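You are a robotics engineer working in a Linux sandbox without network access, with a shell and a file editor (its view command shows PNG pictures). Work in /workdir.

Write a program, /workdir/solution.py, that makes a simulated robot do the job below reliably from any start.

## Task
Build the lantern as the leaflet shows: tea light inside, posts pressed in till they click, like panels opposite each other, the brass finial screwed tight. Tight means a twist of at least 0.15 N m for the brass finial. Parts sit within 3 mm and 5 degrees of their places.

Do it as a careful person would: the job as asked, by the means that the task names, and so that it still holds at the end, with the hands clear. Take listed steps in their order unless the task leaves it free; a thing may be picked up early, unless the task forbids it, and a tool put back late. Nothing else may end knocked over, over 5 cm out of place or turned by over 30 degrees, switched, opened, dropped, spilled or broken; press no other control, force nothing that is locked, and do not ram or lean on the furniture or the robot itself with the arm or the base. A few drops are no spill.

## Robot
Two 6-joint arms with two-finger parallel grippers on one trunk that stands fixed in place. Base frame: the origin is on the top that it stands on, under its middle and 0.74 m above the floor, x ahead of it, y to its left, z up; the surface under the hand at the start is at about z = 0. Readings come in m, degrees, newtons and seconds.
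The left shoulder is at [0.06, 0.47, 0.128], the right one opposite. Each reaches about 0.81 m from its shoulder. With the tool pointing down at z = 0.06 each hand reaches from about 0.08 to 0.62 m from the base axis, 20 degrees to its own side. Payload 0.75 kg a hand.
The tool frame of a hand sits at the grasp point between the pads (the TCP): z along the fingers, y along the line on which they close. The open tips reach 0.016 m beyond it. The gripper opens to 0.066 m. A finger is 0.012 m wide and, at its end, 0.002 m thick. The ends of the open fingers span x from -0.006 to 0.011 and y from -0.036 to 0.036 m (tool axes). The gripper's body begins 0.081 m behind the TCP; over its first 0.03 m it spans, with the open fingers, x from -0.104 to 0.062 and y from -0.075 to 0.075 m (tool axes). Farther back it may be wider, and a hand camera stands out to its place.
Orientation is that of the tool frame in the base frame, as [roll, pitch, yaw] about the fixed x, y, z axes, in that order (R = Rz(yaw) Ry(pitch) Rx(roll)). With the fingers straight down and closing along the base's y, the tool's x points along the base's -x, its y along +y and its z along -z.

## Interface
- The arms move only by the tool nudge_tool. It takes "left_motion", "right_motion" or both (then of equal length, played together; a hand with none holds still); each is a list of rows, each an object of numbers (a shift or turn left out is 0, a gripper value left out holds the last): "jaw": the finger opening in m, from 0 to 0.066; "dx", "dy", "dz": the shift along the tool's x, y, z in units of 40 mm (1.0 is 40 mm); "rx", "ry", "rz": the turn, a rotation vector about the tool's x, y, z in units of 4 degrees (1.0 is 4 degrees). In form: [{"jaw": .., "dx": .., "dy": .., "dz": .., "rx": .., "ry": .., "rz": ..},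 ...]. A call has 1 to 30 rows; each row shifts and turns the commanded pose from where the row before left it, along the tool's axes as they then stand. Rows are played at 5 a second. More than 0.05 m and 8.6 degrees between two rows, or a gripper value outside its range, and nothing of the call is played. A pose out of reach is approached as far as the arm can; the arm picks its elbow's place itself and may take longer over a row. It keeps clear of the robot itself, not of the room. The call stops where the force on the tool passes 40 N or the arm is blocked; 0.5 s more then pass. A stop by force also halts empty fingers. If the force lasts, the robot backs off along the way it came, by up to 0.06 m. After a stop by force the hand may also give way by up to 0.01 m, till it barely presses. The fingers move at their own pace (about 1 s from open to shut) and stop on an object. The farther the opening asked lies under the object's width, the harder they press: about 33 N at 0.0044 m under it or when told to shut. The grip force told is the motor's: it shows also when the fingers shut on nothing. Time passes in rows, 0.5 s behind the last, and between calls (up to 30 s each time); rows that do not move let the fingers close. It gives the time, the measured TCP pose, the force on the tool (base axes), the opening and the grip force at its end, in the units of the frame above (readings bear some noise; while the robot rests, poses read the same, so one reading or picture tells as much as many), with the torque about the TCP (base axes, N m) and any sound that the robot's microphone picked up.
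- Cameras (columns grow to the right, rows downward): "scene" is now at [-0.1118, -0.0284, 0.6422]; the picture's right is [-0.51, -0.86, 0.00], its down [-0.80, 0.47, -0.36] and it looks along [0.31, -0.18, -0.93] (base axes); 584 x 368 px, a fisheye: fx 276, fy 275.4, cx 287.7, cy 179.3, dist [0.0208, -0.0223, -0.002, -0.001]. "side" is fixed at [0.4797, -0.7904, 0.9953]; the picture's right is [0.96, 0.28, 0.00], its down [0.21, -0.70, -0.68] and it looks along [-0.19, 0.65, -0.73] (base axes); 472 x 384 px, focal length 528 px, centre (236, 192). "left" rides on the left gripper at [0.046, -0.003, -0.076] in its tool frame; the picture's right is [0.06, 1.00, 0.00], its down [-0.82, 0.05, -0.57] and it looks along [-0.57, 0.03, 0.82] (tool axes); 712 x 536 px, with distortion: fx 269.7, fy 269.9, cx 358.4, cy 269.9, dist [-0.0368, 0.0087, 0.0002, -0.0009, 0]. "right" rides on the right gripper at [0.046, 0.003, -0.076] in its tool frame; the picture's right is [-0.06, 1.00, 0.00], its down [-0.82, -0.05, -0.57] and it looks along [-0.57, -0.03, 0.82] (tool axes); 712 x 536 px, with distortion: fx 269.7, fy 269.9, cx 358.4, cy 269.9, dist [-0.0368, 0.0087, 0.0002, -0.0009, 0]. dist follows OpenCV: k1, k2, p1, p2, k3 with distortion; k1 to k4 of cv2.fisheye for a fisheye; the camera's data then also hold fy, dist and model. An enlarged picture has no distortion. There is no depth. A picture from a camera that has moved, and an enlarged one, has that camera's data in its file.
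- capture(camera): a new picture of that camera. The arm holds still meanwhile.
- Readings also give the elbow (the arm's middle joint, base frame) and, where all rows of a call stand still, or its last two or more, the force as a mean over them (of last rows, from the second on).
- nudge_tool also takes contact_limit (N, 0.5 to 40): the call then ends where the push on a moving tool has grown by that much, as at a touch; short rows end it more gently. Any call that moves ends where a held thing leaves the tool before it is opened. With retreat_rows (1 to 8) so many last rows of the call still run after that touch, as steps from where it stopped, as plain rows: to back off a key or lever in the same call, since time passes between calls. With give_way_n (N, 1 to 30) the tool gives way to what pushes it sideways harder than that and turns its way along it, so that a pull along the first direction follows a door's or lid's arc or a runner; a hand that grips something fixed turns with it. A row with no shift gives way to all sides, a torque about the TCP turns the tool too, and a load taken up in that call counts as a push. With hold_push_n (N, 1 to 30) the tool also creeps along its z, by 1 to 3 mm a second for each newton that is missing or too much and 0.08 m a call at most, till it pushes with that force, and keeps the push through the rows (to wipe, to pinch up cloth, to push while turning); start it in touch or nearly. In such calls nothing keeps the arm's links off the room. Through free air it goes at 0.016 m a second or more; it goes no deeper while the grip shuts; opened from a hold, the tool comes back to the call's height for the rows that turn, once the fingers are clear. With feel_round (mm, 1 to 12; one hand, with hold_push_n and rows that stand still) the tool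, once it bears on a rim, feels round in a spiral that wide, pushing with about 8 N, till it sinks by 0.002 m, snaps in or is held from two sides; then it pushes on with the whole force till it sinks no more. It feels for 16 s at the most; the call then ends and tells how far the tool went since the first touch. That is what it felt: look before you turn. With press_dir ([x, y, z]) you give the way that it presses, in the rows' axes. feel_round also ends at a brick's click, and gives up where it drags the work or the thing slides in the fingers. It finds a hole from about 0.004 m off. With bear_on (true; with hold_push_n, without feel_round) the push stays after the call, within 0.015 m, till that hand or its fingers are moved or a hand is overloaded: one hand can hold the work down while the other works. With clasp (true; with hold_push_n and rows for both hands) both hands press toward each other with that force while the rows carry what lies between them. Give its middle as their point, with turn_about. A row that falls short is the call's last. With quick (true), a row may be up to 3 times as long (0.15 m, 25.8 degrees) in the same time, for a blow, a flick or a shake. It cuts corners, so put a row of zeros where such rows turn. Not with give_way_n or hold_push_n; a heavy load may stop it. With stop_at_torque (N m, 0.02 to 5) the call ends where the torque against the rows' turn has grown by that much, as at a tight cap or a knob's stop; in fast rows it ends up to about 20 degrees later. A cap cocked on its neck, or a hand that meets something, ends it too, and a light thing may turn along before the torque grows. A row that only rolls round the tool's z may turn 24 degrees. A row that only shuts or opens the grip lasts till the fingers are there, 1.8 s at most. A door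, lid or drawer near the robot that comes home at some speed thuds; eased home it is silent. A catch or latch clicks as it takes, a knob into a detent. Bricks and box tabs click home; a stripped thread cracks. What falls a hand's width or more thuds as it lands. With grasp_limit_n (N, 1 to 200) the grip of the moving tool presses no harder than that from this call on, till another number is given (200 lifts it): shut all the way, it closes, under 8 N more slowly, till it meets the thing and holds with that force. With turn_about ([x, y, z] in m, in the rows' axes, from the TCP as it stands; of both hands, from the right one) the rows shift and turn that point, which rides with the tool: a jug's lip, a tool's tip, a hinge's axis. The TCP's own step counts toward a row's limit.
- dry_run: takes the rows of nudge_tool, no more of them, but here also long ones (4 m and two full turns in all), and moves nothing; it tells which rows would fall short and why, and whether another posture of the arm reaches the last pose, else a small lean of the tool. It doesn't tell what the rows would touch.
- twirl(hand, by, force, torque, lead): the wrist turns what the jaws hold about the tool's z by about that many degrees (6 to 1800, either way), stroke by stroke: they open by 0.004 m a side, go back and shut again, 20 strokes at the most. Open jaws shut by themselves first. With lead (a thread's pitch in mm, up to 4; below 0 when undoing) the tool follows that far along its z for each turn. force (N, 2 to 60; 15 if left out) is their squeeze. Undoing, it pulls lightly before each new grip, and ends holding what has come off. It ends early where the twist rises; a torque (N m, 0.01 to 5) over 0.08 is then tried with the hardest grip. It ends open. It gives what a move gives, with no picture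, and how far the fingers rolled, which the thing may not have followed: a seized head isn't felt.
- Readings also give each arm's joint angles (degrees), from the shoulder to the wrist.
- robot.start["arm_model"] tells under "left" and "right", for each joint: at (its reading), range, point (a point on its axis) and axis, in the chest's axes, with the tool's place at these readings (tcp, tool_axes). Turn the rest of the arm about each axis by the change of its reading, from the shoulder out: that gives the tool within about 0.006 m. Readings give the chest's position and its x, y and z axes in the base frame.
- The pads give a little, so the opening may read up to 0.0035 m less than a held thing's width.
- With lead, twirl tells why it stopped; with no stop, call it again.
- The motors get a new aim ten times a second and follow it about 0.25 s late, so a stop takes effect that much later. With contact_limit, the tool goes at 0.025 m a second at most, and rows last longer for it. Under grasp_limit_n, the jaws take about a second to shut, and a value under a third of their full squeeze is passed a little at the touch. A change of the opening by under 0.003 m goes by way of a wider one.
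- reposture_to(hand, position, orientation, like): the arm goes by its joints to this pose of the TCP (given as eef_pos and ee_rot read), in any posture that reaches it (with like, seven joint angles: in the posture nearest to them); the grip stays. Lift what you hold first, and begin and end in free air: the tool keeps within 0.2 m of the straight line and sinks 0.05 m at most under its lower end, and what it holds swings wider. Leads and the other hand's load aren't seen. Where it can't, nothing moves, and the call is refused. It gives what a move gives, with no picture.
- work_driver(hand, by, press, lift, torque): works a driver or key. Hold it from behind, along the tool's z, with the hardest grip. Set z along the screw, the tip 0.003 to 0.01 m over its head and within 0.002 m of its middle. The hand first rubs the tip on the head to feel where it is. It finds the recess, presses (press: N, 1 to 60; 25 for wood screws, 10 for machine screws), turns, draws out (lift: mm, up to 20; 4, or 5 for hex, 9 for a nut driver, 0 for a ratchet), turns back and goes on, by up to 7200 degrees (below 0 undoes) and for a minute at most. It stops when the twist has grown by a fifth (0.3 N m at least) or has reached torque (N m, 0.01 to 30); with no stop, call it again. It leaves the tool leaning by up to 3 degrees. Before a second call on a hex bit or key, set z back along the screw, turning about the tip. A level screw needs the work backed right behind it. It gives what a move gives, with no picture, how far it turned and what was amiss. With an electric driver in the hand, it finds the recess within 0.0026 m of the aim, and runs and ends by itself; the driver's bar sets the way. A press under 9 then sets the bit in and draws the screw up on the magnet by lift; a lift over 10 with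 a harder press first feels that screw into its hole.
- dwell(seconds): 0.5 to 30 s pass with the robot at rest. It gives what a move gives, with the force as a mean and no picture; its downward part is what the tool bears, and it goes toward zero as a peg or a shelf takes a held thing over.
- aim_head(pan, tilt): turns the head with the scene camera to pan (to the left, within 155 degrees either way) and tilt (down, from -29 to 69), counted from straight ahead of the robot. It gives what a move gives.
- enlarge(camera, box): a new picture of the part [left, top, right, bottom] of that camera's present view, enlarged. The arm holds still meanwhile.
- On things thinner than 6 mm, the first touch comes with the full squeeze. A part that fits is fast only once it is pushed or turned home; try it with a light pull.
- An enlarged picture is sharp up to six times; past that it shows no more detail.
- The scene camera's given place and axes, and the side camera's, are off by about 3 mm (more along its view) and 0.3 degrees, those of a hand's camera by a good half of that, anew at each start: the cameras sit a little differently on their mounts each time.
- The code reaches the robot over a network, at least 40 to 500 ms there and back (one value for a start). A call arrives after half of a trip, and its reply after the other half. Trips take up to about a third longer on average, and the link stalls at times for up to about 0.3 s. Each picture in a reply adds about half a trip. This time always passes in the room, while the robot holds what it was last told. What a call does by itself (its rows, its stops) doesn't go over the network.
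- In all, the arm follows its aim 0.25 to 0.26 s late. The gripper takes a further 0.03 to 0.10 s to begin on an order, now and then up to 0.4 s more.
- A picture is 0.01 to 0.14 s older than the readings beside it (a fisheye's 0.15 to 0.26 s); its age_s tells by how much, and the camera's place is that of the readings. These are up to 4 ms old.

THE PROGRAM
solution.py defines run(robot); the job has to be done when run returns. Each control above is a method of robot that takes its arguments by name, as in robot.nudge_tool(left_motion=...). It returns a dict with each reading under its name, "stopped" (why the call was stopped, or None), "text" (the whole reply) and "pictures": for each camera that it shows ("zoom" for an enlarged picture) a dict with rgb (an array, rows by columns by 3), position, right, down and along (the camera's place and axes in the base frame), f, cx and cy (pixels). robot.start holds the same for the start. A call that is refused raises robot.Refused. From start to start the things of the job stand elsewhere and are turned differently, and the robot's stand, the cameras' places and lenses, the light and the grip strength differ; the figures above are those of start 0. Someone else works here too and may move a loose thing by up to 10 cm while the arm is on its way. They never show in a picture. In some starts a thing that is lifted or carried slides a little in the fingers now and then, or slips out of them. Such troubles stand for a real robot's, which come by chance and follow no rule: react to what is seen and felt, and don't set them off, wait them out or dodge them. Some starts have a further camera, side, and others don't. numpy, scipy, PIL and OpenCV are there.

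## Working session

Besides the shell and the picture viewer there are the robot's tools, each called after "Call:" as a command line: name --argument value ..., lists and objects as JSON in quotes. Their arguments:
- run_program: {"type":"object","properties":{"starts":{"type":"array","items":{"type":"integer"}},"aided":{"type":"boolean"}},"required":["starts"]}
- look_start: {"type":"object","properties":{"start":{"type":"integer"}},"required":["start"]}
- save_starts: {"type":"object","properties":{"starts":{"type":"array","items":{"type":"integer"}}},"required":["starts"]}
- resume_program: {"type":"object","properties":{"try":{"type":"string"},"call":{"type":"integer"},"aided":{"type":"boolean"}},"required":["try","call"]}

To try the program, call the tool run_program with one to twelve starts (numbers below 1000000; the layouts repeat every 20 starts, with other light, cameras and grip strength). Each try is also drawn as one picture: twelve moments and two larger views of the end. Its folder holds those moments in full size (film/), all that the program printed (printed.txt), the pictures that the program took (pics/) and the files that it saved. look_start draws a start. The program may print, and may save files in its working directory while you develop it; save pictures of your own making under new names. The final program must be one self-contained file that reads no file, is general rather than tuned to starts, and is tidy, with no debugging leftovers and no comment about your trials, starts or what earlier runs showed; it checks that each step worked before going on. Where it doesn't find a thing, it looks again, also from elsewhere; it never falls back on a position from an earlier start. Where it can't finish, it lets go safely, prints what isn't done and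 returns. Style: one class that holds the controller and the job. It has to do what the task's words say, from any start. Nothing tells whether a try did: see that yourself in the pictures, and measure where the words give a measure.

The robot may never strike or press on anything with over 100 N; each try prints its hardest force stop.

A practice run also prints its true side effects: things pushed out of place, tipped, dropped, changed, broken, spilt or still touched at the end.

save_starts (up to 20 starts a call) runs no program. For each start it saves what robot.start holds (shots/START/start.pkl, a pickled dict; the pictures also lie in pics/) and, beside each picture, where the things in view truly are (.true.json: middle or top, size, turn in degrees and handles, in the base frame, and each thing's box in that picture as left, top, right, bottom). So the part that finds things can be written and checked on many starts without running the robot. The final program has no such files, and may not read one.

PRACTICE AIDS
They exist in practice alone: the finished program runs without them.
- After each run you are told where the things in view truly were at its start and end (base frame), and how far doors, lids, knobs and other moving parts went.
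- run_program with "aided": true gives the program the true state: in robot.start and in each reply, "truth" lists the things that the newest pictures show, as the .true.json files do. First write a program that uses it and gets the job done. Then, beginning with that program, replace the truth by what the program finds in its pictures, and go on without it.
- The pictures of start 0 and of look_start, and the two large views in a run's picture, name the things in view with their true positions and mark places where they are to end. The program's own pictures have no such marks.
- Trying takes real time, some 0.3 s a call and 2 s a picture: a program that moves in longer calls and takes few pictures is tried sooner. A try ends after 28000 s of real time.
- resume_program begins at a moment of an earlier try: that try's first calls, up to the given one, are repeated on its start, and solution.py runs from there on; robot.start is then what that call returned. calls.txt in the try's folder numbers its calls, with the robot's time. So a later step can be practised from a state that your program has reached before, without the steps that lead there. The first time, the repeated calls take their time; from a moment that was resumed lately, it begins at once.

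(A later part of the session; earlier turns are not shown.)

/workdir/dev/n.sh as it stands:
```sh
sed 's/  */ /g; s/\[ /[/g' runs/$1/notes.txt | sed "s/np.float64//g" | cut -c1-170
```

```bash
cd /workdir; for s in 300 315; do echo == $s; sh dev/n.sh 032_start$s | awk '/PLAN tea/,/checkpoint 12/' | grep -v near | cut -c1-150 | head -48; done
```

```text
== 300
[23 46s] PLAN tea light left [10. 281.7 41.2 179.5 15.2 90.2] 0.1
[25 79s] fit tea light [10.2 280.2 8.5 -0.1 -0.2 0.4] d [-0.1 -0. -0.1 0.1 0.2 0. ] 0.37 0.79 127 
[28 84s] gripped [0.1 -1.5 0. -0.3 0. -0.4] 0.0362
[33 96s] fit tea light [3.9 -0.1 41.8 1.6 -0.1 30.3] d [0.9 -0.5 -0.3 1.3 1.5 -0.1] 0.35 0.45 135 
[33 96s] fit base [0. 0.4 9. 0.1 -0.1 0. ] d [-0. 0.2 -0. -0. 0. -0. ] 0.38 1.0 556 
[38 106s] TRY tea light 0.01 [0.5 0.9 10.4 0.1 0.2 -0. ] [0.2 -0.1 9. -0.1 0.1 -0. ] [1.3, -3.3, 3.7] blocked
[40 109s] TRY tea light 0.01 [0.5 -0.4 11.2 -0.1 0.2 -0. ] [-0.8 -1.3 10.1 -0.1 -0.3 0.1] [1.3, -3.3, 3.4] blocked
[43 111s] fit tea light [-3.2 1.6 32.5 2.1 0. 29.8] d [-0.3 0.4 0.1 1.2 1.1 -0.1] 0.35 0.67 135 
[43 111s] fit base [-0.1 0.4 9. 0.1 -0.1 0. ] d [-0.1 -0. -0. -0. -0. 0. ] 0.38 1.0 547 
[45 115s] TRY tea light 0.01 [0.4 0.7 12.1 -0. -0.1 0.3] [-0.4 -1.4 9.3 -0.2 -0.1 0. ] [-0.6, 2.8, 3.3] blocked
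[47 119s] TRY tea light 0.01 [0.1 0.2 10.9 0.1 0. 0.1] [0.4 -1.2 9.5 -0.3 -0.1 0. ] [1.7, -5.1, 2.5] blocked
[49 122s] TRY tea light 0.01 [-0.2 -0.4 12.5 -0. -0.1 -0. ] [-0. -1.4 10.2 -0.6 -0.2 0. ] [1.6, -4.4, 2.9] blocked
[52 123s] fit tea light [-2. 2.6 31.5 1.2 -0.1 29.5] d [-0.5 -0.2 0.2 0.5 0.5 -0.1] 0.34 0.51 133 
[52 123s] fit base [-0.1 0.4 9. 0.1 -0.1 0.1] d [-0. 0. -0. 0. -0. 0.] 0.38 1.0 546 
[57 134s] TRY tea light 0.01 [0.1 -0.2 14. 0.1 0.1 0. ] [1.3 -3.4 10.5 -0.5 -0. 0.2] [1.5, -1.4, 3.9] blocked
[60 139s] TRY tea light 0.01 [-0.2 1.2 12.1 0.1 0.1 0.1] [0.2 -1.9 10.2 -0.6 -0.2 -0. ] [0.0, -0.1, 3.6] blocked
[63 144s] TRY tea light 0.01 [0.3 -0.9 11.8 -0.2 0. -0.1] [0.5 -1.9 8.2 -0.4 -0.1 -0.1] [2.4, -1.6, 4.0] blocked
[66 145s] fit tea light [-0.1 1.6 31.2 0.8 -0.3 29.7] d [0.1 0.2 -0.1 0.1 0.2 -0.2] 0.35 0.6 136 
[66 145s] fit base [-0.1 0.4 8.9 0.1 -0.1 0.1] d [0. -0. -0. -0. -0. 0.] 0.37 1.0 553 
[71 155s] TRY tea light 0.01 [2.1 0.8 10.5 -0.1 0.1 0.2] [0.7 0.5 10.1 -0.1 0.1 0.1] [0.4, 1.9, 1.2] blocked
[73 159s] TRY tea light 0.01 [-0.2 1.4 11.8 -0.1 0.1 0.1] [-1.5 -2. 11.8 -0.6 -0.5 -0.3] [2.1, -3.4, 3.8] blocked
[78 168s] TRY tea light 0.01 [0.3 -1.6 12.4 -0. 0. 0.1] [0.1 -1.9 8.4 -0.2 0. -0.1] [1.5, -1.2, 3.8] blocked
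[81 169s] fit tea light [-1.4 1.4 31.1 -1.6 -0.5 29.8] d [-0.5 0.2 0.2 -1.5 -1. -0.2] 0.33 0.6 109 
[81 169s] fit base [-0.2 0.4 9. 0.1 -0.1 0.1] d [-0.1 0. 0. -0. -0. 0. ] 0.37 1.0 547 
[85 177s] TRY tea light 0.01 [0.5 0.7 11.5 0. -0. -0.1] [-0.4 0.6 8.2 -0.2 -0. -0.1] [1.9, -3.0, 3.3] blocked
[85 177s] MISHAP the tea light doesn't go in
[89 180s] fit tea light [1.3 0.3 38.6 1.5 -0.3 30.2] d [0.7 -0.2 -0.2 1. 0.7 -0.1] 0.36 0.53 133 
[89 180s] fit base [-0.2 0.6 9. 0.1 -0.1 0. ] d [0. 0.2 0. -0. 0. -0. ] 0.37 1.0 557 
[94 190s] TRY tea light 0.01 [0.8 -0.4 13.5 -0.1 -0.1 0.1] [-0.5 -0.9 8. -0.3 -0.2 -0.3] [1.2, -1.4, 5.3] blocked
[99 199s] TRY tea light 0.01 [-0.1 1. 10.2 0.3 0.2 0.1] [-0.9 -3. 9.9 -0.7 -0.4 -0.1] [2.1, -3.6, 6.0] blocked
[102 200s] fit tea light [-2.5 -0.2 32.8 0.7 -0.1 29.8] d [-0.2 -0.4 0. 0.4 0.4 -0.1] 0.36 0.63 131 
[102 200s] fit base [-0.3 0.8 9. 0.1 -0.1 0.1] d [-0.2 0.2 0. 0. -0. 0. ] 0.38 1.0 546 
[106 208s] TRY tea light 0.01 [0.2 -0.1 11.8 -0.1 -0.1 0.1] [0.4 -1.4 10.4 -0.4 -0.3 0.1] [2.7, -2.6, 2.3] blocked
[109 213s] TRY tea light 0.01 [1. 1.1 12.8 -0.1 0.2 0.2] [0.6 -1. 9.3 -0.1 -0.3 -0.3] [-0.8, 2.6, 2.2] blocked
[114 222s] TRY tea light 0.01 [0.2 -1.1 13.9 -0.2 -0.1 0. ] [-0.6 -1.3 9. -0.4 -0.2 -0.1] [0.4, 3.2, 4.4] blocked
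[117 224s] fit tea light [-1.9 1.6 33.4 0.7 -0.1 29.6] d [0.1 0.2 0.1 0.1 0.1 -0.1] 0.35 0.49 134 
[117 224s] fit base [-0.3 0.8 9. 0.1 -0.1 0.1] d [-0. 0. -0. 0. -0. 0.] 0.37 1.0 550 
[122 234s] TRY tea light 0.01 [1.5 -0.3 12. -0.3 0.1 0. ] [0.9 -0.9 8.5 -0.5 -0. 0. ] [1.3, -1.6, 4.9] blocked
[127 242s] TRY tea light 0.01 [1.2 -1.2 13.4 -0.2 -0. 0.2] [0.4 -0.2 8.7 -0.4 -0.1 -0. ] [0.8, -4.9, 2.2] blocked
[129 246s] TRY tea light 0.01 [-0.6 -0.1 12.1 0.2 -0.1 -0. ] [-0.2 -1.2 10.1 -0.3 -0.3 0. ] [1.8, -2.9, 3.6] blocked
[132 247s] fit tea light [-3.1 2.9 31.5 -1.6 -0.6 29.9] d [-0.1 0.2 0.3 -1.7 -1.5 -0.2] 0.34 0.53 122 
[132 247s] fit base [-1.1 2.4 9. 0.1 -0.1 0.2] d [-0.8 1.6 0. 0. -0. 0.1] 0.37 1.0 546 
[136 256s] TRY tea light 0.01 [1.5 0.4 11.7 -0.4 -0. 0.2] [0.5 0.2 7. 0. -0.1 -0.1] [0.8, 0.1, 3.4] IN
[137 257s] down [0.3 -0.4 1.8 -0.1 -0.2 -0.1] [1.7, -2.3, 3.5]
[142 261s] fit base [-1. 2.4 9. 0.1 -0.1 0.1] d [0.1 0.1 0. -0. 0. -0.1] 0.37 1.0 736 
[142 261s] fit tea light [-1.6 2.8 20.7 0. -0.2 -0.1] d [-0.6 0.4 -0.3 -0. -0. -0.2] 0.45 0.82 113 
[142 261s] fit tea light [-1.9 3.3 21.3 0.2 -0.1 0.2] d [-0.9 0.8 -4.7 0.1 0.1 0.1] 0.45 0.83 112 
[142 261s] fit tea light [-1.6 2.8 30.2 -0.2 -0.2 0.2] d [-0.5 0.4 -0.8 -0.2 -0. 0. ] 0.19 0.68 120 **
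== 315
[23 48s] PLAN tea light left [-154.4 228.5 32.3 180. 14.9 90.4] 0.1
[25 81s] fit tea light [-154.7 227.6 -0.4 0.5 -0.1 0.5] d [-0.3 0.4 -0.1 0.4 -0. 0.1] 0.27 0.79 122 
[28 86s] gripped [0.1 -0.8 0.5 -0.3 0.1 -0.1] 0.036
[32 97s] fit tea light [-0.8 2. 38.5 0.6 0.3 29.5] d [1. -1.2 0.4 -0.3 -0. -0.1] 0.34 0.47 142 
[32 97s] fit base [0. 0.4 9. 0.1 -0.1 0. ] d [-0.1 0.2 0. 0. 0. -0. ] 0.38 1.0 625 
[37 108s] TRY tea light 0.01 [-1.1 0. 10.2 0.2 0.2 -0. ] [0.6 -0.8 8.7 -0. 0. 0.1] [0.6, -1.8, 3.8] blocked
[40 114s] TRY tea light 0.01 [-1.1 -0.5 11.6 0. 0.1 -0.2] [1.6 -0.9 10.6 -0.4 -0.1 -0. ] [0.0, -2.2, 4.0] blocked
[43 115s] fit tea light [0. 3.2 32.4 0.8 -0.1 30. ] d [-0.3 0.4 0. 0.1 0.2 -0.2] 0.35 0.45 134 
[43 115s] fit base [-0. 0.4 9. 0.1 -0.1 0. ] d [-0.1 0. -0. -0. 0. 0. ] 0.38 1.0 616 
[46 122s] TRY tea light 0.01 [-1.1 -0.4 11.9 -0. 0.3 -0.1] [1.2 -0.9 9.4 -0.4 -0.3 0.1] [2.3, -2.6, 4.2] blocked
[49 128s] TRY tea light 0.01 [-0.8 -1. 12. -0.1 -0. 0.1] [1.1 -0.3 8.8 -0.4 -0.2 0.3] [1.0, -4.2, 3.3] blocked
[51 132s] TRY tea light 0.01 [-1.1 -0.4 12. 0.1 -0.1 -0.1] [0.6 -0.8 9.8 -0.4 -0.3 0.1] [1.4, -3.0, 3.6] blocked
[54 133s] fit tea light [-0.6 1.8 32.2 0.5 -0.2 30. ] d [-0.1 -0.1 -0.2 0.1 -0. -0.1] 0.35 0.53 131 
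[54 133s] fit base [-0. 0.4 9. 0.1 -0.1 0. ] d [-0. 0. -0. -0. 0. -0.] 0.39 1.0 623 
[56 138s] TRY tea light 0.01 [-0.4 -0.8 12.9 -0. 0. -0. ] [1.4 -1.1 10. -0.4 -0.1 0.1] [0.0, -2.8, 3.1] blocked
[58 142s] TRY tea light 0.01 [-0.9 0.4 11.4 0.1 -0.1 -0.1] [0.5 0.7 8.7 -0.2 -0.3 0.1] [0.2, -0.4, 3.9] blocked
[63 151s] TRY tea light 0.01 [-1.3 -1.1 13.3 -0. 0. -0. ] [0.5 -0.9 8.7 -0.3 -0.1 0.2] [0.0, -2.6, 6.2] blocked
[66 153s] fit tea light [-1. 2.5 31. 0.7 -0. 30. ] d [-0.1 0.2 0.1 0. 0.1 -0.1] 0.35 0.42 132 
[66 153s] fit base [-0. 0.5 9. 0. -0. 0. ] d [-0. 0. -0. -0. 0. -0.] 0.39 1.0 619 
[68 158s] TRY tea light 0.01 [-0.4 -0.1 11.8 0.2 0.1 -0.5] [1.9 -0.4 9.6 -0.3 -0. 0.2] [1.9, -4.9, 6.8] blocked
[72 165s] TRY tea light 0.01 [-1.8 -0.2 11.5 -0. -0.1 -0.3] [-0.5 -0.5 10.5 -0.3 -0.2 -0.2] [0.0, -3.7, 3.7] blocked
[77 175s] TRY tea light 0.01 [-0.8 -1.1 11.9 0.2 0.2 -0.1] [2.1 -2.9 10.1 -0.4 -0.6 -0.1] [1.9, -2.5, 6.9] blocked
[80 176s] fit tea light [-0.7 1.8 30.6 0.7 -0.3 30. ] d [0.2 0.1 0. 0.1 0. -0.1] 0.36 0.41 115 
[80 176s] fit base [0.1 0.6 9. 0. -0. -0. ] d [0.1 0.1 0. -0. 0. -0. ] 0.36 1.0 617 
[83 183s] TRY tea light 0.01 [-0.8 1.2 10.8 0.2 0.1 -0.1] [0.9 0.2 9.1 -0.3 -0.3 -0.1] [0.2, -1.2, 3.8] blocked
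[83 183s] MISHAP the tea light doesn't go in
[87 186s] fit tea light [-1. 0. 39.9 2.3 0.6 29.8] d [0.1 -0.5 -0.4 1.6 1.3 -0.2] 0.35 0.43 141 
[87 186s] fit base [-0. 0.5 9. 0. 0. 0. ] d [-0.1 -0.1 0. -0. 0. 0. ] 0.38 1.0 636 
[91 195s] TRY tea light 0.01 [-1. -1. 12. 0. -0.3 -0.1] [1.2 -0.5 9.5 -0.5 -0.4 0.2] [1.9, -4.6, 2.5] blocked
[96 205s] TRY tea light 0.01 [-0.2 0.1 12.4 -0. -0.2 0.2] [0.8 -1.2 10.2 -0.5 -0.4 0.2] [1.1, -2.3, 4.2] blocked
[99 206s] fit tea light [-0.8 0.8 35.5 1.1 0.2 29.9] d [0. 0. -0. 0.4 0.5 -0.2] 0.35 0.48 135 
[99 206s] fit base [-0.1 0.5 9. 0. 0. 0. ] d [-0. 0. 0. -0. 0. 0.] 0.38 1.0 634 
[103 215s] TRY tea light 0.01 [-1.3 -0.5 12. 0.1 -0. -0.1] [1.3 -1.4 10.9 -0.4 -0.3 -0. ] [0.3, -2.2, 3.6] blocked
[105 219s] TRY tea light 0.01 [-0.6 0.8 11.7 0.2 0. -0.1] [1.5 -1.4 10.4 -0.5 -0.2 -0.1] [1.0, -3.1, 3.3] blocked
[107 222s] TRY tea light 0.01 [-1.7 -0.2 11.1 0.1 0.1 -0.1] [0.8 -1.1 11. -0.3 -0.1 0.1] [-0.4, 0.3, 4.1] blocked
[110 224s] fit tea light [-0.5 1. 33.3 0.5 0.2 29.8] d [0. -0.1 0.2 -0. 0.3 -0.1] 0.35 0.49 136 
[110 224s] fit base [0. 0.6 9. 0. 0.1 0. ] d [0.1 0.1 0. -0. 0. -0. ] 0.37 1.0 628 
[115 235s] TRY tea light 0.01 [0.1 -1.7 12.6 -0.3 -0.1 -0.2] [0.5 -0.2 8.1 -0.1 -0.2 -0.2] [0.0, 0.0, 2.4] blocked
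[118 240s] TRY tea light 0.01 [-1.6 0.5 12.1 0. 0.2 -0.1] [0.7 0.5 11. -0.3 -0. -0. ] [1.2, -3.1, 4.0] blocked
[123 250s] TRY tea light 0.01 [-0.2 -2. 13.8 -0.1 -0.2 -0.3] [0.1 -0.3 6.6 0. 0.2 -0. ] [0.3, -2.5, 3.8] IN
[124 251s] down [0.6 -0.4 0.6 -0.1 0.1 0.1] [-0.6, -0.1, 5.1]
[129 256s] fit base [-0.8 1.2 9.1 0. 0.1 -0. ] d [-0.8 0.6 0.1 -0. 0. -0. ] 0.37 1.0 784 
[129 256s] fit tea light [-0.9 1.9 20.9 -0. 0. -0.4] d [-0.1 0.8 -0.2 -0. -0.1 -0.4] 0.43 0.83 138 
[129 256s] fit tea light [-1. 2.1 21.2 0.2 0.1 -0.1] d [-0.2 1. -4.9 0.2 0. -0.1] 0.43 0.83 138 
[129 256s] fit tea light [-0.9 2. 30.8 -0.1 -0. -0.1] d [-0.1 0.8 -0.3 -0.1 -0.1 -0.1] 0.21 0.75 139 **
[129 256s] SEATED tea light [-0.2 1. 0.1 0.2 0. -0.1] True
[129 256s] checkpoint 12
```

```bash
cd /workdir; for r in runs/02[5-9]* runs/03*; do echo -n "$(basename $r): "; for k in "tea light" "tree panel" "sunburst panel" roof finial; do echo -n "$k $(grep -c "TRY $k" $r/notes.txt 2>/dev/null)  "; done; echo; done | grep -v "tea light 0  tree panel 0  sunburst panel 0  roof 0"; ls runs/032_start315/fit_0[3-9]*tea* | head; grep -h "TRY tea" runs/02[5-9]*/notes.txt runs/03*/notes.txt | grep IN | sed 's/  */ /g; s/\[ /[/g' | cut -c1-130
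```

```text
025_start48: tea light 1  tree panel 4  sunburst panel 6  roof 3  finial 0  
025_start52: tea light 1  tree panel 4  sunburst panel 4  roof 1  finial 1  
025_start55: tea light 4  tree panel 0  sunburst panel 0  roof 0  finial 0  
028_start12: tea light 0  tree panel 4  sunburst panel 4  roof 1  finial 0  
028_start19: tea light 0  tree panel 4  sunburst panel 4  roof 1  finial 0  
028_start3: tea light 0  tree panel 4  sunburst panel 5  roof 0  finial 0  
030_start200: tea light 7  tree panel 5  sunburst panel 4  roof 1  finial 1  
030_start208: tea light 2  tree panel 4  sunburst panel 4  roof 2  finial 1  
031_start221: tea light 0  tree panel 0  sunburst panel 0  roof 4  finial 1  
031_start224: tea light 0  tree panel 0  sunburst panel 0  roof 1  finial 1  
031_start225: tea light 0  tree panel 0  sunburst panel 0  roof 1  finial 2  
031_start228: tea light 0  tree panel 0  sunburst panel 0  roof 1  finial 3  
031_start234: tea light 0  tree panel 0  sunburst panel 0  roof 1  finial 0  
031_start237: tea light 0  tree panel 0  sunburst panel 0  roof 1  finial 1  
032_start300: tea light 21  tree panel 4  sunburst panel 4  roof 1  finial 2  
032_start302: tea light 1  tree panel 4  sunburst panel 7  roof 5  finial 0  
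032_start303: tea light 1  tree panel 4  sunburst panel 4  roof 1  finial 1  
032_start306: tea light 1  tree panel 4  sunburst panel 4  roof 1  finial 4  
032_start307: tea light 1  tree panel 5  sunburst panel 8  roof 2  finial 1  
032_start310: tea light 2  tree panel 7  sunburst panel 4  roof 1  finial 1  
032_start312: tea light 1  tree panel 5  sunburst panel 4  roof 1  finial 4  
032_start315: tea light 20  tree panel 6  sunburst panel 4  roof 1  finial 2  
runs/032_start315/fit_032_tealight.png
runs/032_start315/fit_043_tealight.png
runs/032_start315/fit_054_tealight.png
runs/032_start315/fit_066_tealight.png
runs/032_start315/fit_080_tealight.png
runs/032_start315/fit_087_tealight.png
runs/032_start315/fit_099_tealight.png
[33 78s] TRY tea light 0.01 [0.8 0.3 12. 0. 0. 0. ] [0.9 0.2 8. 0. -0. 0. ] [0.0, -1.3, 2.8] IN
[35 96s] TRY tea light 0.01 [1.4 0.5 12. 0. -0.2 0. ] [0. -0.4 7.3 0.1 -0.1 -0.1] [0.7, -0.6, 4.3] IN
[50 119s] TRY tea light 0.01 [-0.1 -0.6 12.4 -0.2 -0. 0.1] [0.3 0.8 7.5 -0.2 -0. 0.2] [-0.3, -3.1, 3.8] IN
[71 142s] TRY tea light 0.01 [0.2 0.8 10.4 0.4 0.2 0. ] [0.4 0.3 7. -0.1 0.1 0.3] [2.5, -6.1, 2.6] IN
[63 134s] TRY tea light 0.01 [0.2 0.5 12.5 0.2 0.2 0.2] [-0.4 -0.2 7. -0.1 -0.1 0. ] [0.8, -1.0, 4.7] IN
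[136 256s] TRY tea light 0.01 [1.5 0.4 11.7 -0.4 -0. 0.2] [0.5 0.2 7. 0. -0.1 -0.1] [0.8, 0.1, 3.4] IN
[53 143s] TRY tea light 0.01 [-1. -0.6 12.6 -0.2 -0.1 0.1] [0.5 -0.7 7.3 -0.2 -0.3 0.1] [-0.6, -0.7, 4.3] IN
[36 103s] TRY tea light 0.01 [0.5 -0.1 12.7 -0. 0. -0.4] [-0.4 0.1 6.4 -0.1 -0.2 -0. ] [1.1, 1.2, 3.7] IN
[40 116s] TRY tea light 0.01 [-0.4 0.8 11.6 0.2 0.2 0.1] [-0.3 -0.6 7. 0. 0.1 0. ] [1.3, -1.3, 3.6] IN
[39 109s] TRY tea light 0.01 [-1.2 -0.1 13.2 0.1 -0.1 0.2] [0.2 -1.5 5.9 -0.4 -0.1 -0.1] [-1.1, -0.9, 3.8] IN
[51 133s] TRY tea light 0.01 [0.7 -0.5 13.9 -0.2 0.1 0.1] [0.7 -0. 7.9 -0. -0. -0.1] [2.0, -1.2, 4.2] IN
[36 113s] TRY tea light 0.01 [-0.4 -0.5 11.8 -0.2 0.2 -0.3] [0.9 0. 7. -0.1 -0.1 0.1] [0.2, -1.7, 4.8] IN
[123 250s] TRY tea light 0.01 [-0.2 -2. 13.8 -0.1 -0.2 -0.3] [0.1 -0.3 6.6 0. 0.2 -0. ] [0.3, -2.5, 3.8] IN
```

View /workdir/runs/032_start315/fit_054_tealight.png

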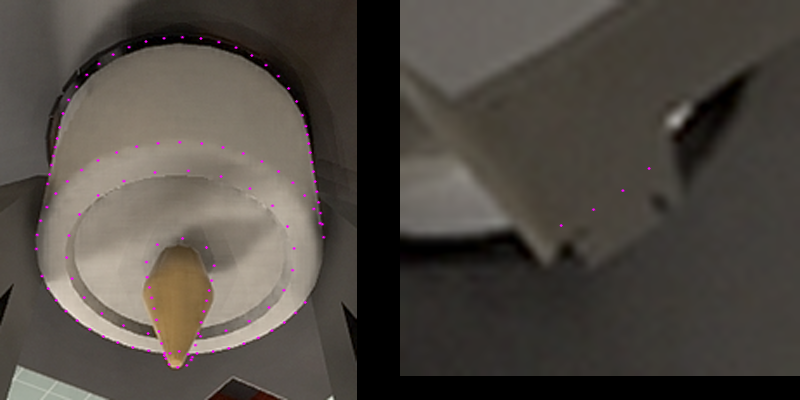

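```bash
cd /workdir; grep -h "MISHAP" runs/02[3-9]*/notes.txt runs/03*/notes.txt | sed 's/^\[[^]]*\] //' | cut -c1-60 | sort | uniq -c | sort -rn; grep -l "has moved\|slipped" runs/*/notes.txt; grep -n "\.force\|force=" src/*.py | cut -c1-120; ls runs/032_start300 | grep -v "^fit\|^ck\|^search"; for s in 300 303 306 310 312 315; do sh dev/n.sh 032_start$s | grep "PRESS" | head -1; done
```

```text
     49 MISHAP the left arm was stopped: stopped in row 2 (left hand
     18 MISHAP the copper step has moved
     14 MISHAP the left arm was stopped: stopped in row 3 (left hand
     11 MISHAP the right arm was stopped: stopped in row 2 (right ha
     10 MISHAP the finial has moved
      5 MISHAP the right arm was stopped: stopped in row 6 (right ha
      5 MISHAP the finial is not where it was
      2 MISHAP the tea light doesn't go in
      1 MISHAP the tea light has moved
      1 MISHAP the sunburst panel doesn't sit in its place
      1 MISHAP the roof has moved
      1 MISHAP the right arm was stopped: stopped in row 24 (right h
      1 MISHAP the left arm was stopped: stopped in row 5 (left hand
      1 MISHAP the left arm was stopped: stopped in row 18 (left han
      1 MISHAP the finial doesn't sit in its place
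runs/030_start200/notes.txt
runs/031_start224/notes.txt
runs/031_start234/notes.txt
runs/031_start237/notes.txt
runs/032_start310/notes.txt
src/a_geom.py:213:              lift=0.032, rims=[0.114, 0.106], force=5)
src/a_geom.py:218:                       width=0.038, turns=24, lies=(90, 140), grips=[(tilt, 15) for tilt in LOW_TILTS]
src/a_geom.py:221:                  lift=0.032, rims=[0.010], force=15),
src/a_geom.py:226:                  width=0.056, turns=4, grips=[(tilt, 11) for tilt in LOW_TILTS], lift=0.02, rims=[0.0
src/a_geom.py:228:                         grips=[(tilt, 3) for tilt in LOW_TILTS], lift=0.02, rims=[0.035, 0.023], forc
src/a_geom.py:230:                        grips=[(tilt, 3) for tilt in LOW_TILTS], lift=0.02, rims=[0.023, 0.011], force
src/a_geom.py:233:                    grips=[(tilt, 3) for tilt in sorted(LOW_TILTS, key=abs)], lift=0.02, rims=[0.011],
calls.txt
film
film.png
log.pkl
notes.txt
pics
printed.txt
solution.py
[699 1218s] PRESS (0, 0) right [-1.3 3.3 163.3 -179.9 -0. -90.4] 1.2 0
[497 913s] PRESS (0, 0) right [-0.1 2.2 163.6 -179.9 0. -91.3] 1.2 0
[558 1011s] PRESS (0, 0) left [-0. -2.4 163.4 179.7 -0.1 88.3] 1.2 0
[618 1111s] PRESS (0, 0) left [-0. -2.4 163.8 179.9 -0.1 89. ] 1.2 0
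[536 963s] PRESS (0, 0) left [0. -0.5 163.2 179.9 0. 88.7] 1.2 0
[590 1128s] PRESS (0, 0) left [-0.3 1.3 163.5 179.7 0.1 89.7] 1.6 -1
```

```bash
cd /workdir; cat src/b_vision.py
```

```text
# ---------------------------------------------------------------------------- pictures

def lens_pose(picture):
    result = pose(picture["position"])
    axes = np.array([picture["right"], picture["down"], picture["along"]]).T
    result[:3, :3] = Rotation.from_matrix(axes).as_matrix()
    return result


def raw_pixels(picture, local):
    """Where points in the camera's frame lie in its plain, distorted picture."""
    side = np.linalg.norm(local[:, :2], axis=1, keepdims=True) + 1e-9
    angle = np.arctan2(side, local[:, 2:])
    first, second = picture.get("dist", (0, 0))[:2]
    radius = angle if picture.get("model") == "fisheye" else np.tan(np.minimum(angle, 1.1))
    radius = radius * (1 + first * radius ** 2 + second * radius ** 4)
    return local[:, :2] / side * radius * picture["f"] + [picture["cx"], picture["cy"]]


def pixels(view, points):
    local = (points - view.lens[:3, 3]) @ view.lens[:3, :3]
    return local[..., :2] / np.maximum(local[..., 2:], 1e-3) * view.f + view.centre


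def rays(view, spots):
    flat = (spots - view.centre) / view.f
    return unit(np.concatenate([flat, np.ones_like(flat[..., :1])], -1))


def on_plane(lens, directions, height=MAT):
    """Where rays of the camera meet a level plane, and after what length."""
    directions = directions @ lens[:3, :3].T
    lengths = (height - lens[2, 3]) / np.minimum(directions[..., 2], -1e-3)
    return lens[:3, 3] + directions * lengths[..., None], lengths


def sample(image, spots):
    spots = spots.astype(np.float32)
    return cv2.remap(image, spots[..., 0], spots[..., 1], cv2.INTER_LINEAR, borderMode=cv2.BORDER_REPLICATE)


def within(view, spots, margin=3):
    return ((spots > margin) & (spots < np.array(view.rgb.shape[1::-1]) - 1 - margin)).all(-1)


def disc(size):
    return cv2.getStructuringElement(cv2.MORPH_ELLIPSE, (int(size) | 1,) * 2)


def bare_mat(points, eye, margin=0.0):
    """Which points of the mat's plane are mat that the board's own fittings leave in sight."""
    def inside(where, solid, extra):
        low, high = solid.corners.min(0)[:2], solid.corners.max(0)[:2]
        return ((where[..., :2] > low - extra) & (where[..., :2] < high + extra)).all(-1)
    bare = inside(points, BOARD, -margin)
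    for solid in (SHAPES["base"].solids[0], HOLDER, RACK):
        for share in (0, 0.018 / (eye[2] - MAT)):
            bare &= ~inside(points + (eye - points) * share, solid, margin)
    return bare


def grid_lines(view):
    """Rays to points on the mat's bright lines, which way each line runs, their weights, and rays to the mat."""
    height, width = view.rgb.shape[:2]
    logs = np.log(view.rgb.astype(np.float32) + 8)
    coarse = rays(view, np.stack(np.meshgrid(np.arange(2, width, 4), np.arange(2, height, 4)), -1))
    ground, lengths = on_plane(view.lens, coarse)
    smooth = cv2.GaussianBlur(logs, (0, 0), 1.5)
    green, light = smooth[..., 1] - smooth[..., 0], smooth[..., 1]
    likely = bare_mat(ground, view.lens[:3, 3], 0.005) & (light[2::4, 2::4] > np.log(60))
    if likely.sum() < 50:
        return None
    level = np.percentile(green[2::4, 2::4][likely], 70)
    usual = np.median(light[2::4, 2::4][likely & (green[2::4, 2::4] > level - 0.03)])
    blur = max(1.0, view.f * 0.01 / np.median(lengths[likely]) / 14)
    mat = ((green > level - 0.06) & (light > usual - 0.5)).astype(np.uint8)
    mat = cv2.morphologyEx(mat, cv2.MORPH_CLOSE, disc(3 * blur))
    row, column = np.nonzero(cv2.erode(mat, disc(6 * blur)))
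    grey = cv2.GaussianBlur(logs.mean(-1), (0, 0), blur)
    gx, gy, xx, yy, xy = [cv2.Sobel(grey, cv2.CV_32F, a, b)[row, column] / scale
                          for a, b, scale in ((1, 0, 8), (0, 1, 8), (2, 0, 4), (0, 2, 4), (1, 1, 4))]
    spread = np.hypot((xx - yy) / 2, xy)
    bend = (xx + yy) / 2 - spread
    angle = 0.5 * np.arctan2(-2 * xy, yy - xx)
    across = np.c_[np.cos(angle), np.sin(angle)]
    offset = across * (-(gx * across[:, 0] + gy * across[:, 1]) / np.minimum(bend, -1e-9))[:, None]
    crest = np.flatnonzero((bend * blur ** 2 < -0.006) & (abs(offset).max(1) < 0.55) & (spread > -0.3 * bend))
    if len(crest) < 200:
        return None
    crest = np.random.default_rng(0).permutation(crest)[:6000]
    spots = np.c_[column, row][crest] + offset[crest]
    directions = rays(view, spots)
    planes = unit(np.cross(directions, rays(view, spots + across[crest, ::-1] * [-1, 1]))) @ view.lens[:3, :3].T
    square = abs(planes[:, :2]).min(1) < 0.22
    weights = np.minimum(bend[crest] / np.median(bend[crest]), 2.0)
    plain = cv2.erode(mat, disc(3))[2::4, 2::4] > 0
    return SimpleNamespace(rays=directions[square], axes=abs(planes[square, :2]).argmax(1), weights=weights[square],
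                           blur=blur, mat=coarse[plain], colour=np.median(smooth[2::4, 2::4][plain], 0))


def off_grid(values, axes):
    return (values - GRID_START[axes] + PITCH[axes] / 2) % PITCH[axes] - PITCH[axes] / 2


def grow_grid(view, lines, patch, middle):
    """Fits the camera's pose to a patch of grid lines and then, as it gets surer, to all of them."""
    each, axes = np.arange(len(lines.axes)), lines.axes
    ground = on_plane(view.lens, lines.rays)[0]
    warps = np.stack(np.meshgrid(*[np.arange(-0.16, 0.161, 0.02)] * 2), -1).reshape(-1, 2)
    goal = np.zeros(len(axes))
    for axis in (0, 1):
        chosen = patch & (axes == axis)
        spans = (warps + np.eye(2)[axis]) @ (ground[chosen] - middle)[:, :2].T
        waves = np.exp(2j * np.pi * spans / PITCH[axis]) @ lines.weights[chosen]
        best = abs(waves).argmax()
        start = middle[axis] - off_grid(middle[axis] + np.angle(waves[best]) / 2 / np.pi * PITCH[axis], axis)
        goal[chosen] = start + spans[best]
    patch = patch & (abs(off_grid(goal, axes)) < 0.002)
    goal -= off_grid(goal, axes)
    lens, prior = view.lens, np.diag([0.02 ** -2] * 3 + [0.07 ** -2] * 3)
    certainty = prior
    for turn in range(14):
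        ground, lengths = on_plane(lens, lines.rays)
        reach = ground - lens[:3, 3]
        pull = np.eye(3)[axes]
        pull[:, 2] = -reach[each, axes] / np.minimum(reach[:, 2], -0.005)
        slopes = np.c_[pull, np.cross(reach, pull)]
        noise = np.linalg.norm(pull, axis=1) * lengths / view.f * lines.blur
        if turn < 3:
            errors = ground[each, axes] - goal
            weights = patch / (1 + (errors / 0.003) ** 2)
        else:
            errors = off_grid(ground[each, axes], axes)
            doubt = (slopes @ np.linalg.inv(certainty) * slopes).sum(1)
            weights = (doubt < MM ** 2) / (1 + errors ** 2 / ((0.6 * noise) ** 2 + doubt)) ** 2
        weights = weights * lines.weights / noise ** 2
        certainty = slopes.T @ (slopes * weights[:, None]) + prior
        lens = moved(lens, -np.linalg.solve(certainty, slopes.T @ (weights * errors) + prior @ gap(view.lens, lens)))
    return lens, np.linalg.inv(certainty), np.mean(abs(errors) < np.minimum(0.8 * noise, MM))


def locate(view, squares=0):
    """The camera's true pose and its covariance, from the mat's grid, and the mat's colour as it sees it.

    The pose in view.lens must be right to half a square, or to so many squares more; then the mat's outline decides.
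    """
    lines = grid_lines(view)
    if lines is None or len(lines.axes) < 150:
        return None
    ground, lengths = on_plane(view.lens, lines.rays)
    seeds = ground[::max(1, len(ground) // 60)]
    near = np.linalg.norm(ground - seeds[:, None], axis=2) < 0.025
    merits = np.minimum(*[near @ (lines.weights * (lines.axes == axis) * lengths) for axis in (0, 1)])
    for _ in range(4):
        best = merits.argmax()
        lens, covariance, agreeing = grow_grid(view, lines, near[best], seeds[best])
        if agreeing > 0.7:
            break
        merits = merits * (np.linalg.norm(seeds - seeds[best], axis=1) > 0.03)
    else:
        return None
    if squares:
        mat = on_plane(lens, lines.mat[::max(1, len(lines.mat) // 3000)])[0]
        steps = range(-squares, squares + 1)
        shifts = np.array([(x * PITCH[0], y * PITCH[1], 0) for x in steps for y in steps])
        lens[:3, 3] += shifts[np.argmax([bare_mat(mat + shift, lens[:3, 3] + shift).sum() for shift in shifts])]
    return SimpleNamespace(lens=lens, covariance=covariance, colour=lines.colour)


def edge_image(view):
    """The picture without the grid's thin lines, in tones whose steps weigh alike in light and shade."""
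    line = view.f * 0.0011 / max(view.lens[2, 3] * 1.2, 0.1) + 2.5
    tones = cv2.GaussianBlur(np.sqrt(view.rgb.astype(np.float32) + 4), (0, 0), 0.7)
    return cv2.morphologyEx(tones, cv2.MORPH_OPEN, disc(line))


def colour_masks(view, mat):
    """Where the picture has each of the kit's colours, judged against the mat's."""
    logs = np.log(cv2.GaussianBlur(view.rgb.astype(np.float32), (0, 0), 1) + 8) - mat
    light, red, yellow = logs.mean(-1), logs[..., 0] - logs[..., 1], logs[..., 1] - logs[..., 2]
    masks = {"white": (light > -0.45) & (abs(red - 0.125) < 0.055) & (abs(yellow - 0.015) < 0.06),
             "black": (light < -0.55) & (abs(red - 0.19) < 0.15) & (yellow < 0.35),
             "copper": (red > 0.45) & (yellow < 1.15 * red),
             "brass": (yellow > 0.33) & (yellow > 1.4 * red)}
    return {colour: mask.astype(np.float32) for colour, mask in masks.items()}


def shown(view, points):
    """Which of some points the picture shows."""
    result = within(view, pixels(view, points))
    result[result] = in_sight(points[result], view.lens[:3, 3], view.screens)
    return result


def share_of(colour, points, views):
    """How many of the points that the pictures show have a colour, as a share; a half if too few are shown."""
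    hits = np.concatenate([sample(view.colours[colour], pixels(view, points)[None])[0, shown(view, points)] for view in views])
    return hits.mean() if len(hits) >= 12 else 0.5


def likely_places(form, views, floors):
    """Spots, bearings and leans at which the shape would cover a patch of its colour, the likeliest first."""
    shapes = [(yaw, 0) for yaw in np.arange(0, 360 / form.turns, 15)]
    shapes += [(yaw, lean) for lean in form.lies for yaw in range(0, 360, 15)]
    cells = level_grid(0.28, 0.42, 0.004, 0.0)
    cells[..., 2] = floor_at(cells, floors) + min(0.55 * form.solids[0].corners[:, 2].max(), 0.014)
    votes, counts = np.zeros(cells.shape[:2]), 0.3
    for view in views:
        clear = cv2.erode(shown(view, cells).astype(np.float32), disc(3))
        votes, counts = votes + clear * (sample(view.colours[form.colour], pixels(view, cells)) - 0.4), counts + clear
    scores = []
    for yaw, lean in shapes:
        frame, fine = resting(form, np.zeros(3), yaw, lean), np.zeros((220, 220), np.uint8)
        for solid in form.solids:
            cv2.fillConvexPoly(fine, cv2.convexHull(np.int32(carry(frame, solid.corners)[:, 1::-1] / MM + 110.5)), 1)
        around = cv2.dilate(fine, disc(25)) - cv2.dilate(fine, disc(9))
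        inside, around = [cv2.resize(16.0 * mask / mask.sum(), (55, 55), interpolation=cv2.INTER_AREA) for mask in (fine, around)]
        scores.append(cv2.filter2D(votes / counts, -1, inside) - cv2.filter2D(votes.clip(0) / counts, -1, around))
    scores, places = np.array(scores), []
    while len(places) < 3 and scores.max() > 0.08:
        spot = cells[np.unravel_index(scores.argmax(), scores.shape)[1:]]
        near = np.linalg.norm((cells - spot)[..., :2], axis=-1) < 0.02 + np.ptp(form.corners, axis=0).max() / 2
        best = scores[:, near].max(1)
        upright = sum(lean == 0 for _, lean in shapes)
        order = [*np.argsort(-best[:upright])[:2], *upright + np.argsort(-best[upright:])[:6]]
        places.append([(cells[near][scores[each, near].argmax()], *shapes[each]) for each in order])
        scores[:, near] = 0
    return places


def edges_near(view, form, frame, spread):
    """For each edge point of a shape in sight: the picture's steps across it, and how the pose moves it."""
    eye = view.lens[:3, 3]
    local_eye = carry(inverse(frame), eye)
    facing = np.einsum("nkj,nj->nk", form.faces, unit(local_eye - form.points))
    crease = (form.faces[:, 0] * form.faces[:, 1]).sum(1)
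    drawn = (facing.max(1) > 0) & ((facing.min(1) < 0) | (crease < 0.6) | (crease > 0.9999))
    points = carry(frame, form.points)
    chosen = np.flatnonzero(drawn & within(view, pixels(view, points)))
    chosen = chosen[in_sight(form.points[chosen], local_eye, form.solids)]
    chosen = chosen[in_sight(points[chosen], eye, view.screens)]
    if len(chosen) < 8:
        return None
    points, outline = points[chosen], facing[chosen].min(1) < 0
    spots = pixels(view, points)
    along = unit(pixels(view, points + form.tangents[chosen] @ frame[:3, :3].T * 1e-4) - spots)
    across = along[:, ::-1] * [1, -1]
    pull = np.stack([((pixels(view, points + 1e-5 * axis) - spots) * across).sum(1) / 1e-5 for axis in np.eye(3)], 1)
    slopes = np.c_[pull, np.cross(points - frame[:3, 3], pull)]
    reach = int(np.clip(3 * np.linalg.norm(slopes @ spread, axis=1).max(), 5, 70))
    offsets = np.arange(-reach - 2, reach + 3)
    line = spots[:, None] + offsets[:, None] * across[:, None]
    profile = sum(sample(view.tones, line + shift * along[:, None]) for shift in (-2, 0, 2)) / 3
    steps = np.sqrt(((profile[:, 2:] - profile[:, :-2]) ** 2).mean(2))
    before, here, after = steps[:, :-2], steps[:, 1:-1], steps[:, 2:]
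    places = offsets[2:-2] + (before - after) / np.minimum(2 * (before + after - 2 * here), -1e-6)
    strengths = np.where(outline[:, None], here / (here + 1.5), 0.4 * here / (here + 0.4))
    outward = np.sign((pull * (form.faces[chosen].sum(1) @ frame[:3, :3].T)).sum(1))
    brighter = (profile[:, 3:-1] - profile[:, 1:-3]).sum(2) * outward[:, None] > 0
    if form.colour == "black":
        strengths = np.where(brighter | ~outline[:, None], strengths, np.minimum(strengths, 0.25))
    strengths = strengths * ((here >= before) & (here > after))
    best = np.argsort(-strengths / (1 + (offsets[2:-2] / reach) ** 2), 1)[:, :4]
    return slopes, np.take_along_axis(places, best, 1).clip(-99, 99), np.take_along_axis(strengths, best, 1)


def fit(form, guess, spread, views):
    """The pose near the guess at which the shape's edges lie on the pictures' edges.

    The columns of spread are the likely errors of the guess.  A random search that narrows down comes first and
    least squares end it.  The result holds the pose, how well the edges match (0 to 1) and the covariance.
    """
    random = np.random.default_rng(0)
    mean, root = np.zeros(6), np.eye(6)
    for stage in range(5):
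        frame, start = moved(guess, spread @ mean), mean
        found = [edges_near(view, form, frame, spread @ root) for view in views]
        found = [each for each in found if each]
        if not found:
            return SimpleNamespace(pose=guess, match=0.0, points=0, covariance=spread @ spread.T)
        slopes, places, strengths = [np.concatenate(column) for column in zip(*found)]
        slopes = slopes @ spread
        if stage < 3:
            some = random.permutation(len(slopes))[:300]
            for _ in range(3):
                trials = mean + random.standard_normal((300, 6)) @ root.T
                slack = 1.0 + 0.4 * np.linalg.norm(slopes[some] @ root, axis=1)
                misses = (((trials - start) @ slopes[some].T)[..., None] - places[some]) / slack[:, None]
                scores = (strengths[some] / (1 + misses ** 2)).max(2).mean(1) - 0.002 * (trials ** 2).sum(1)
                best = trials[np.argsort(-scores)[:20]]
                mean = best.mean(0)
                root = np.linalg.cholesky(0.85 * np.cov(best.T) + 0.15 * root @ root.T)
            continue
        for _ in range(4):
            misses = places - (slopes @ (mean - start))[:, None]
            votes = strengths / (1 + (misses / 1.2) ** 2) ** 2
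            nearest = votes.argmax(1)[:, None]
            weights = np.take_along_axis(votes * strengths, nearest, 1)[:, 0]
            certainty = slopes.T @ (slopes * weights[:, None]) * 0.5 + np.eye(6)
            pull = 0.5 * slopes.T @ (weights * np.take_along_axis(misses, nearest, 1)[:, 0]) - mean
            mean = mean + np.linalg.solve(certainty, pull)
        root = np.linalg.cholesky(np.linalg.inv(certainty))
    return SimpleNamespace(pose=moved(guess, spread @ mean), points=len(slopes),
                           match=(strengths / (1 + (misses / 1.5) ** 2)).max(1).mean(),
                           covariance=spread @ root @ root.T @ spread.T)


def doubt(shifts, turns, axes=np.eye(4), about=(0, 0, 0)):
    """A spread for fit(): errors in mm and degrees along some axes, turning about a point beside the origin."""
    spread = np.zeros((6, 6))
    spread[:3, :3] = axes[:3, :3] * np.array(shifts) * MM
    spread[3:, 3:] = axes[:3, :3] * np.array(turns) * DEG
    spread[:3, 3:] = np.cross(about, spread[3:, 3:].T).T
    return spread
```

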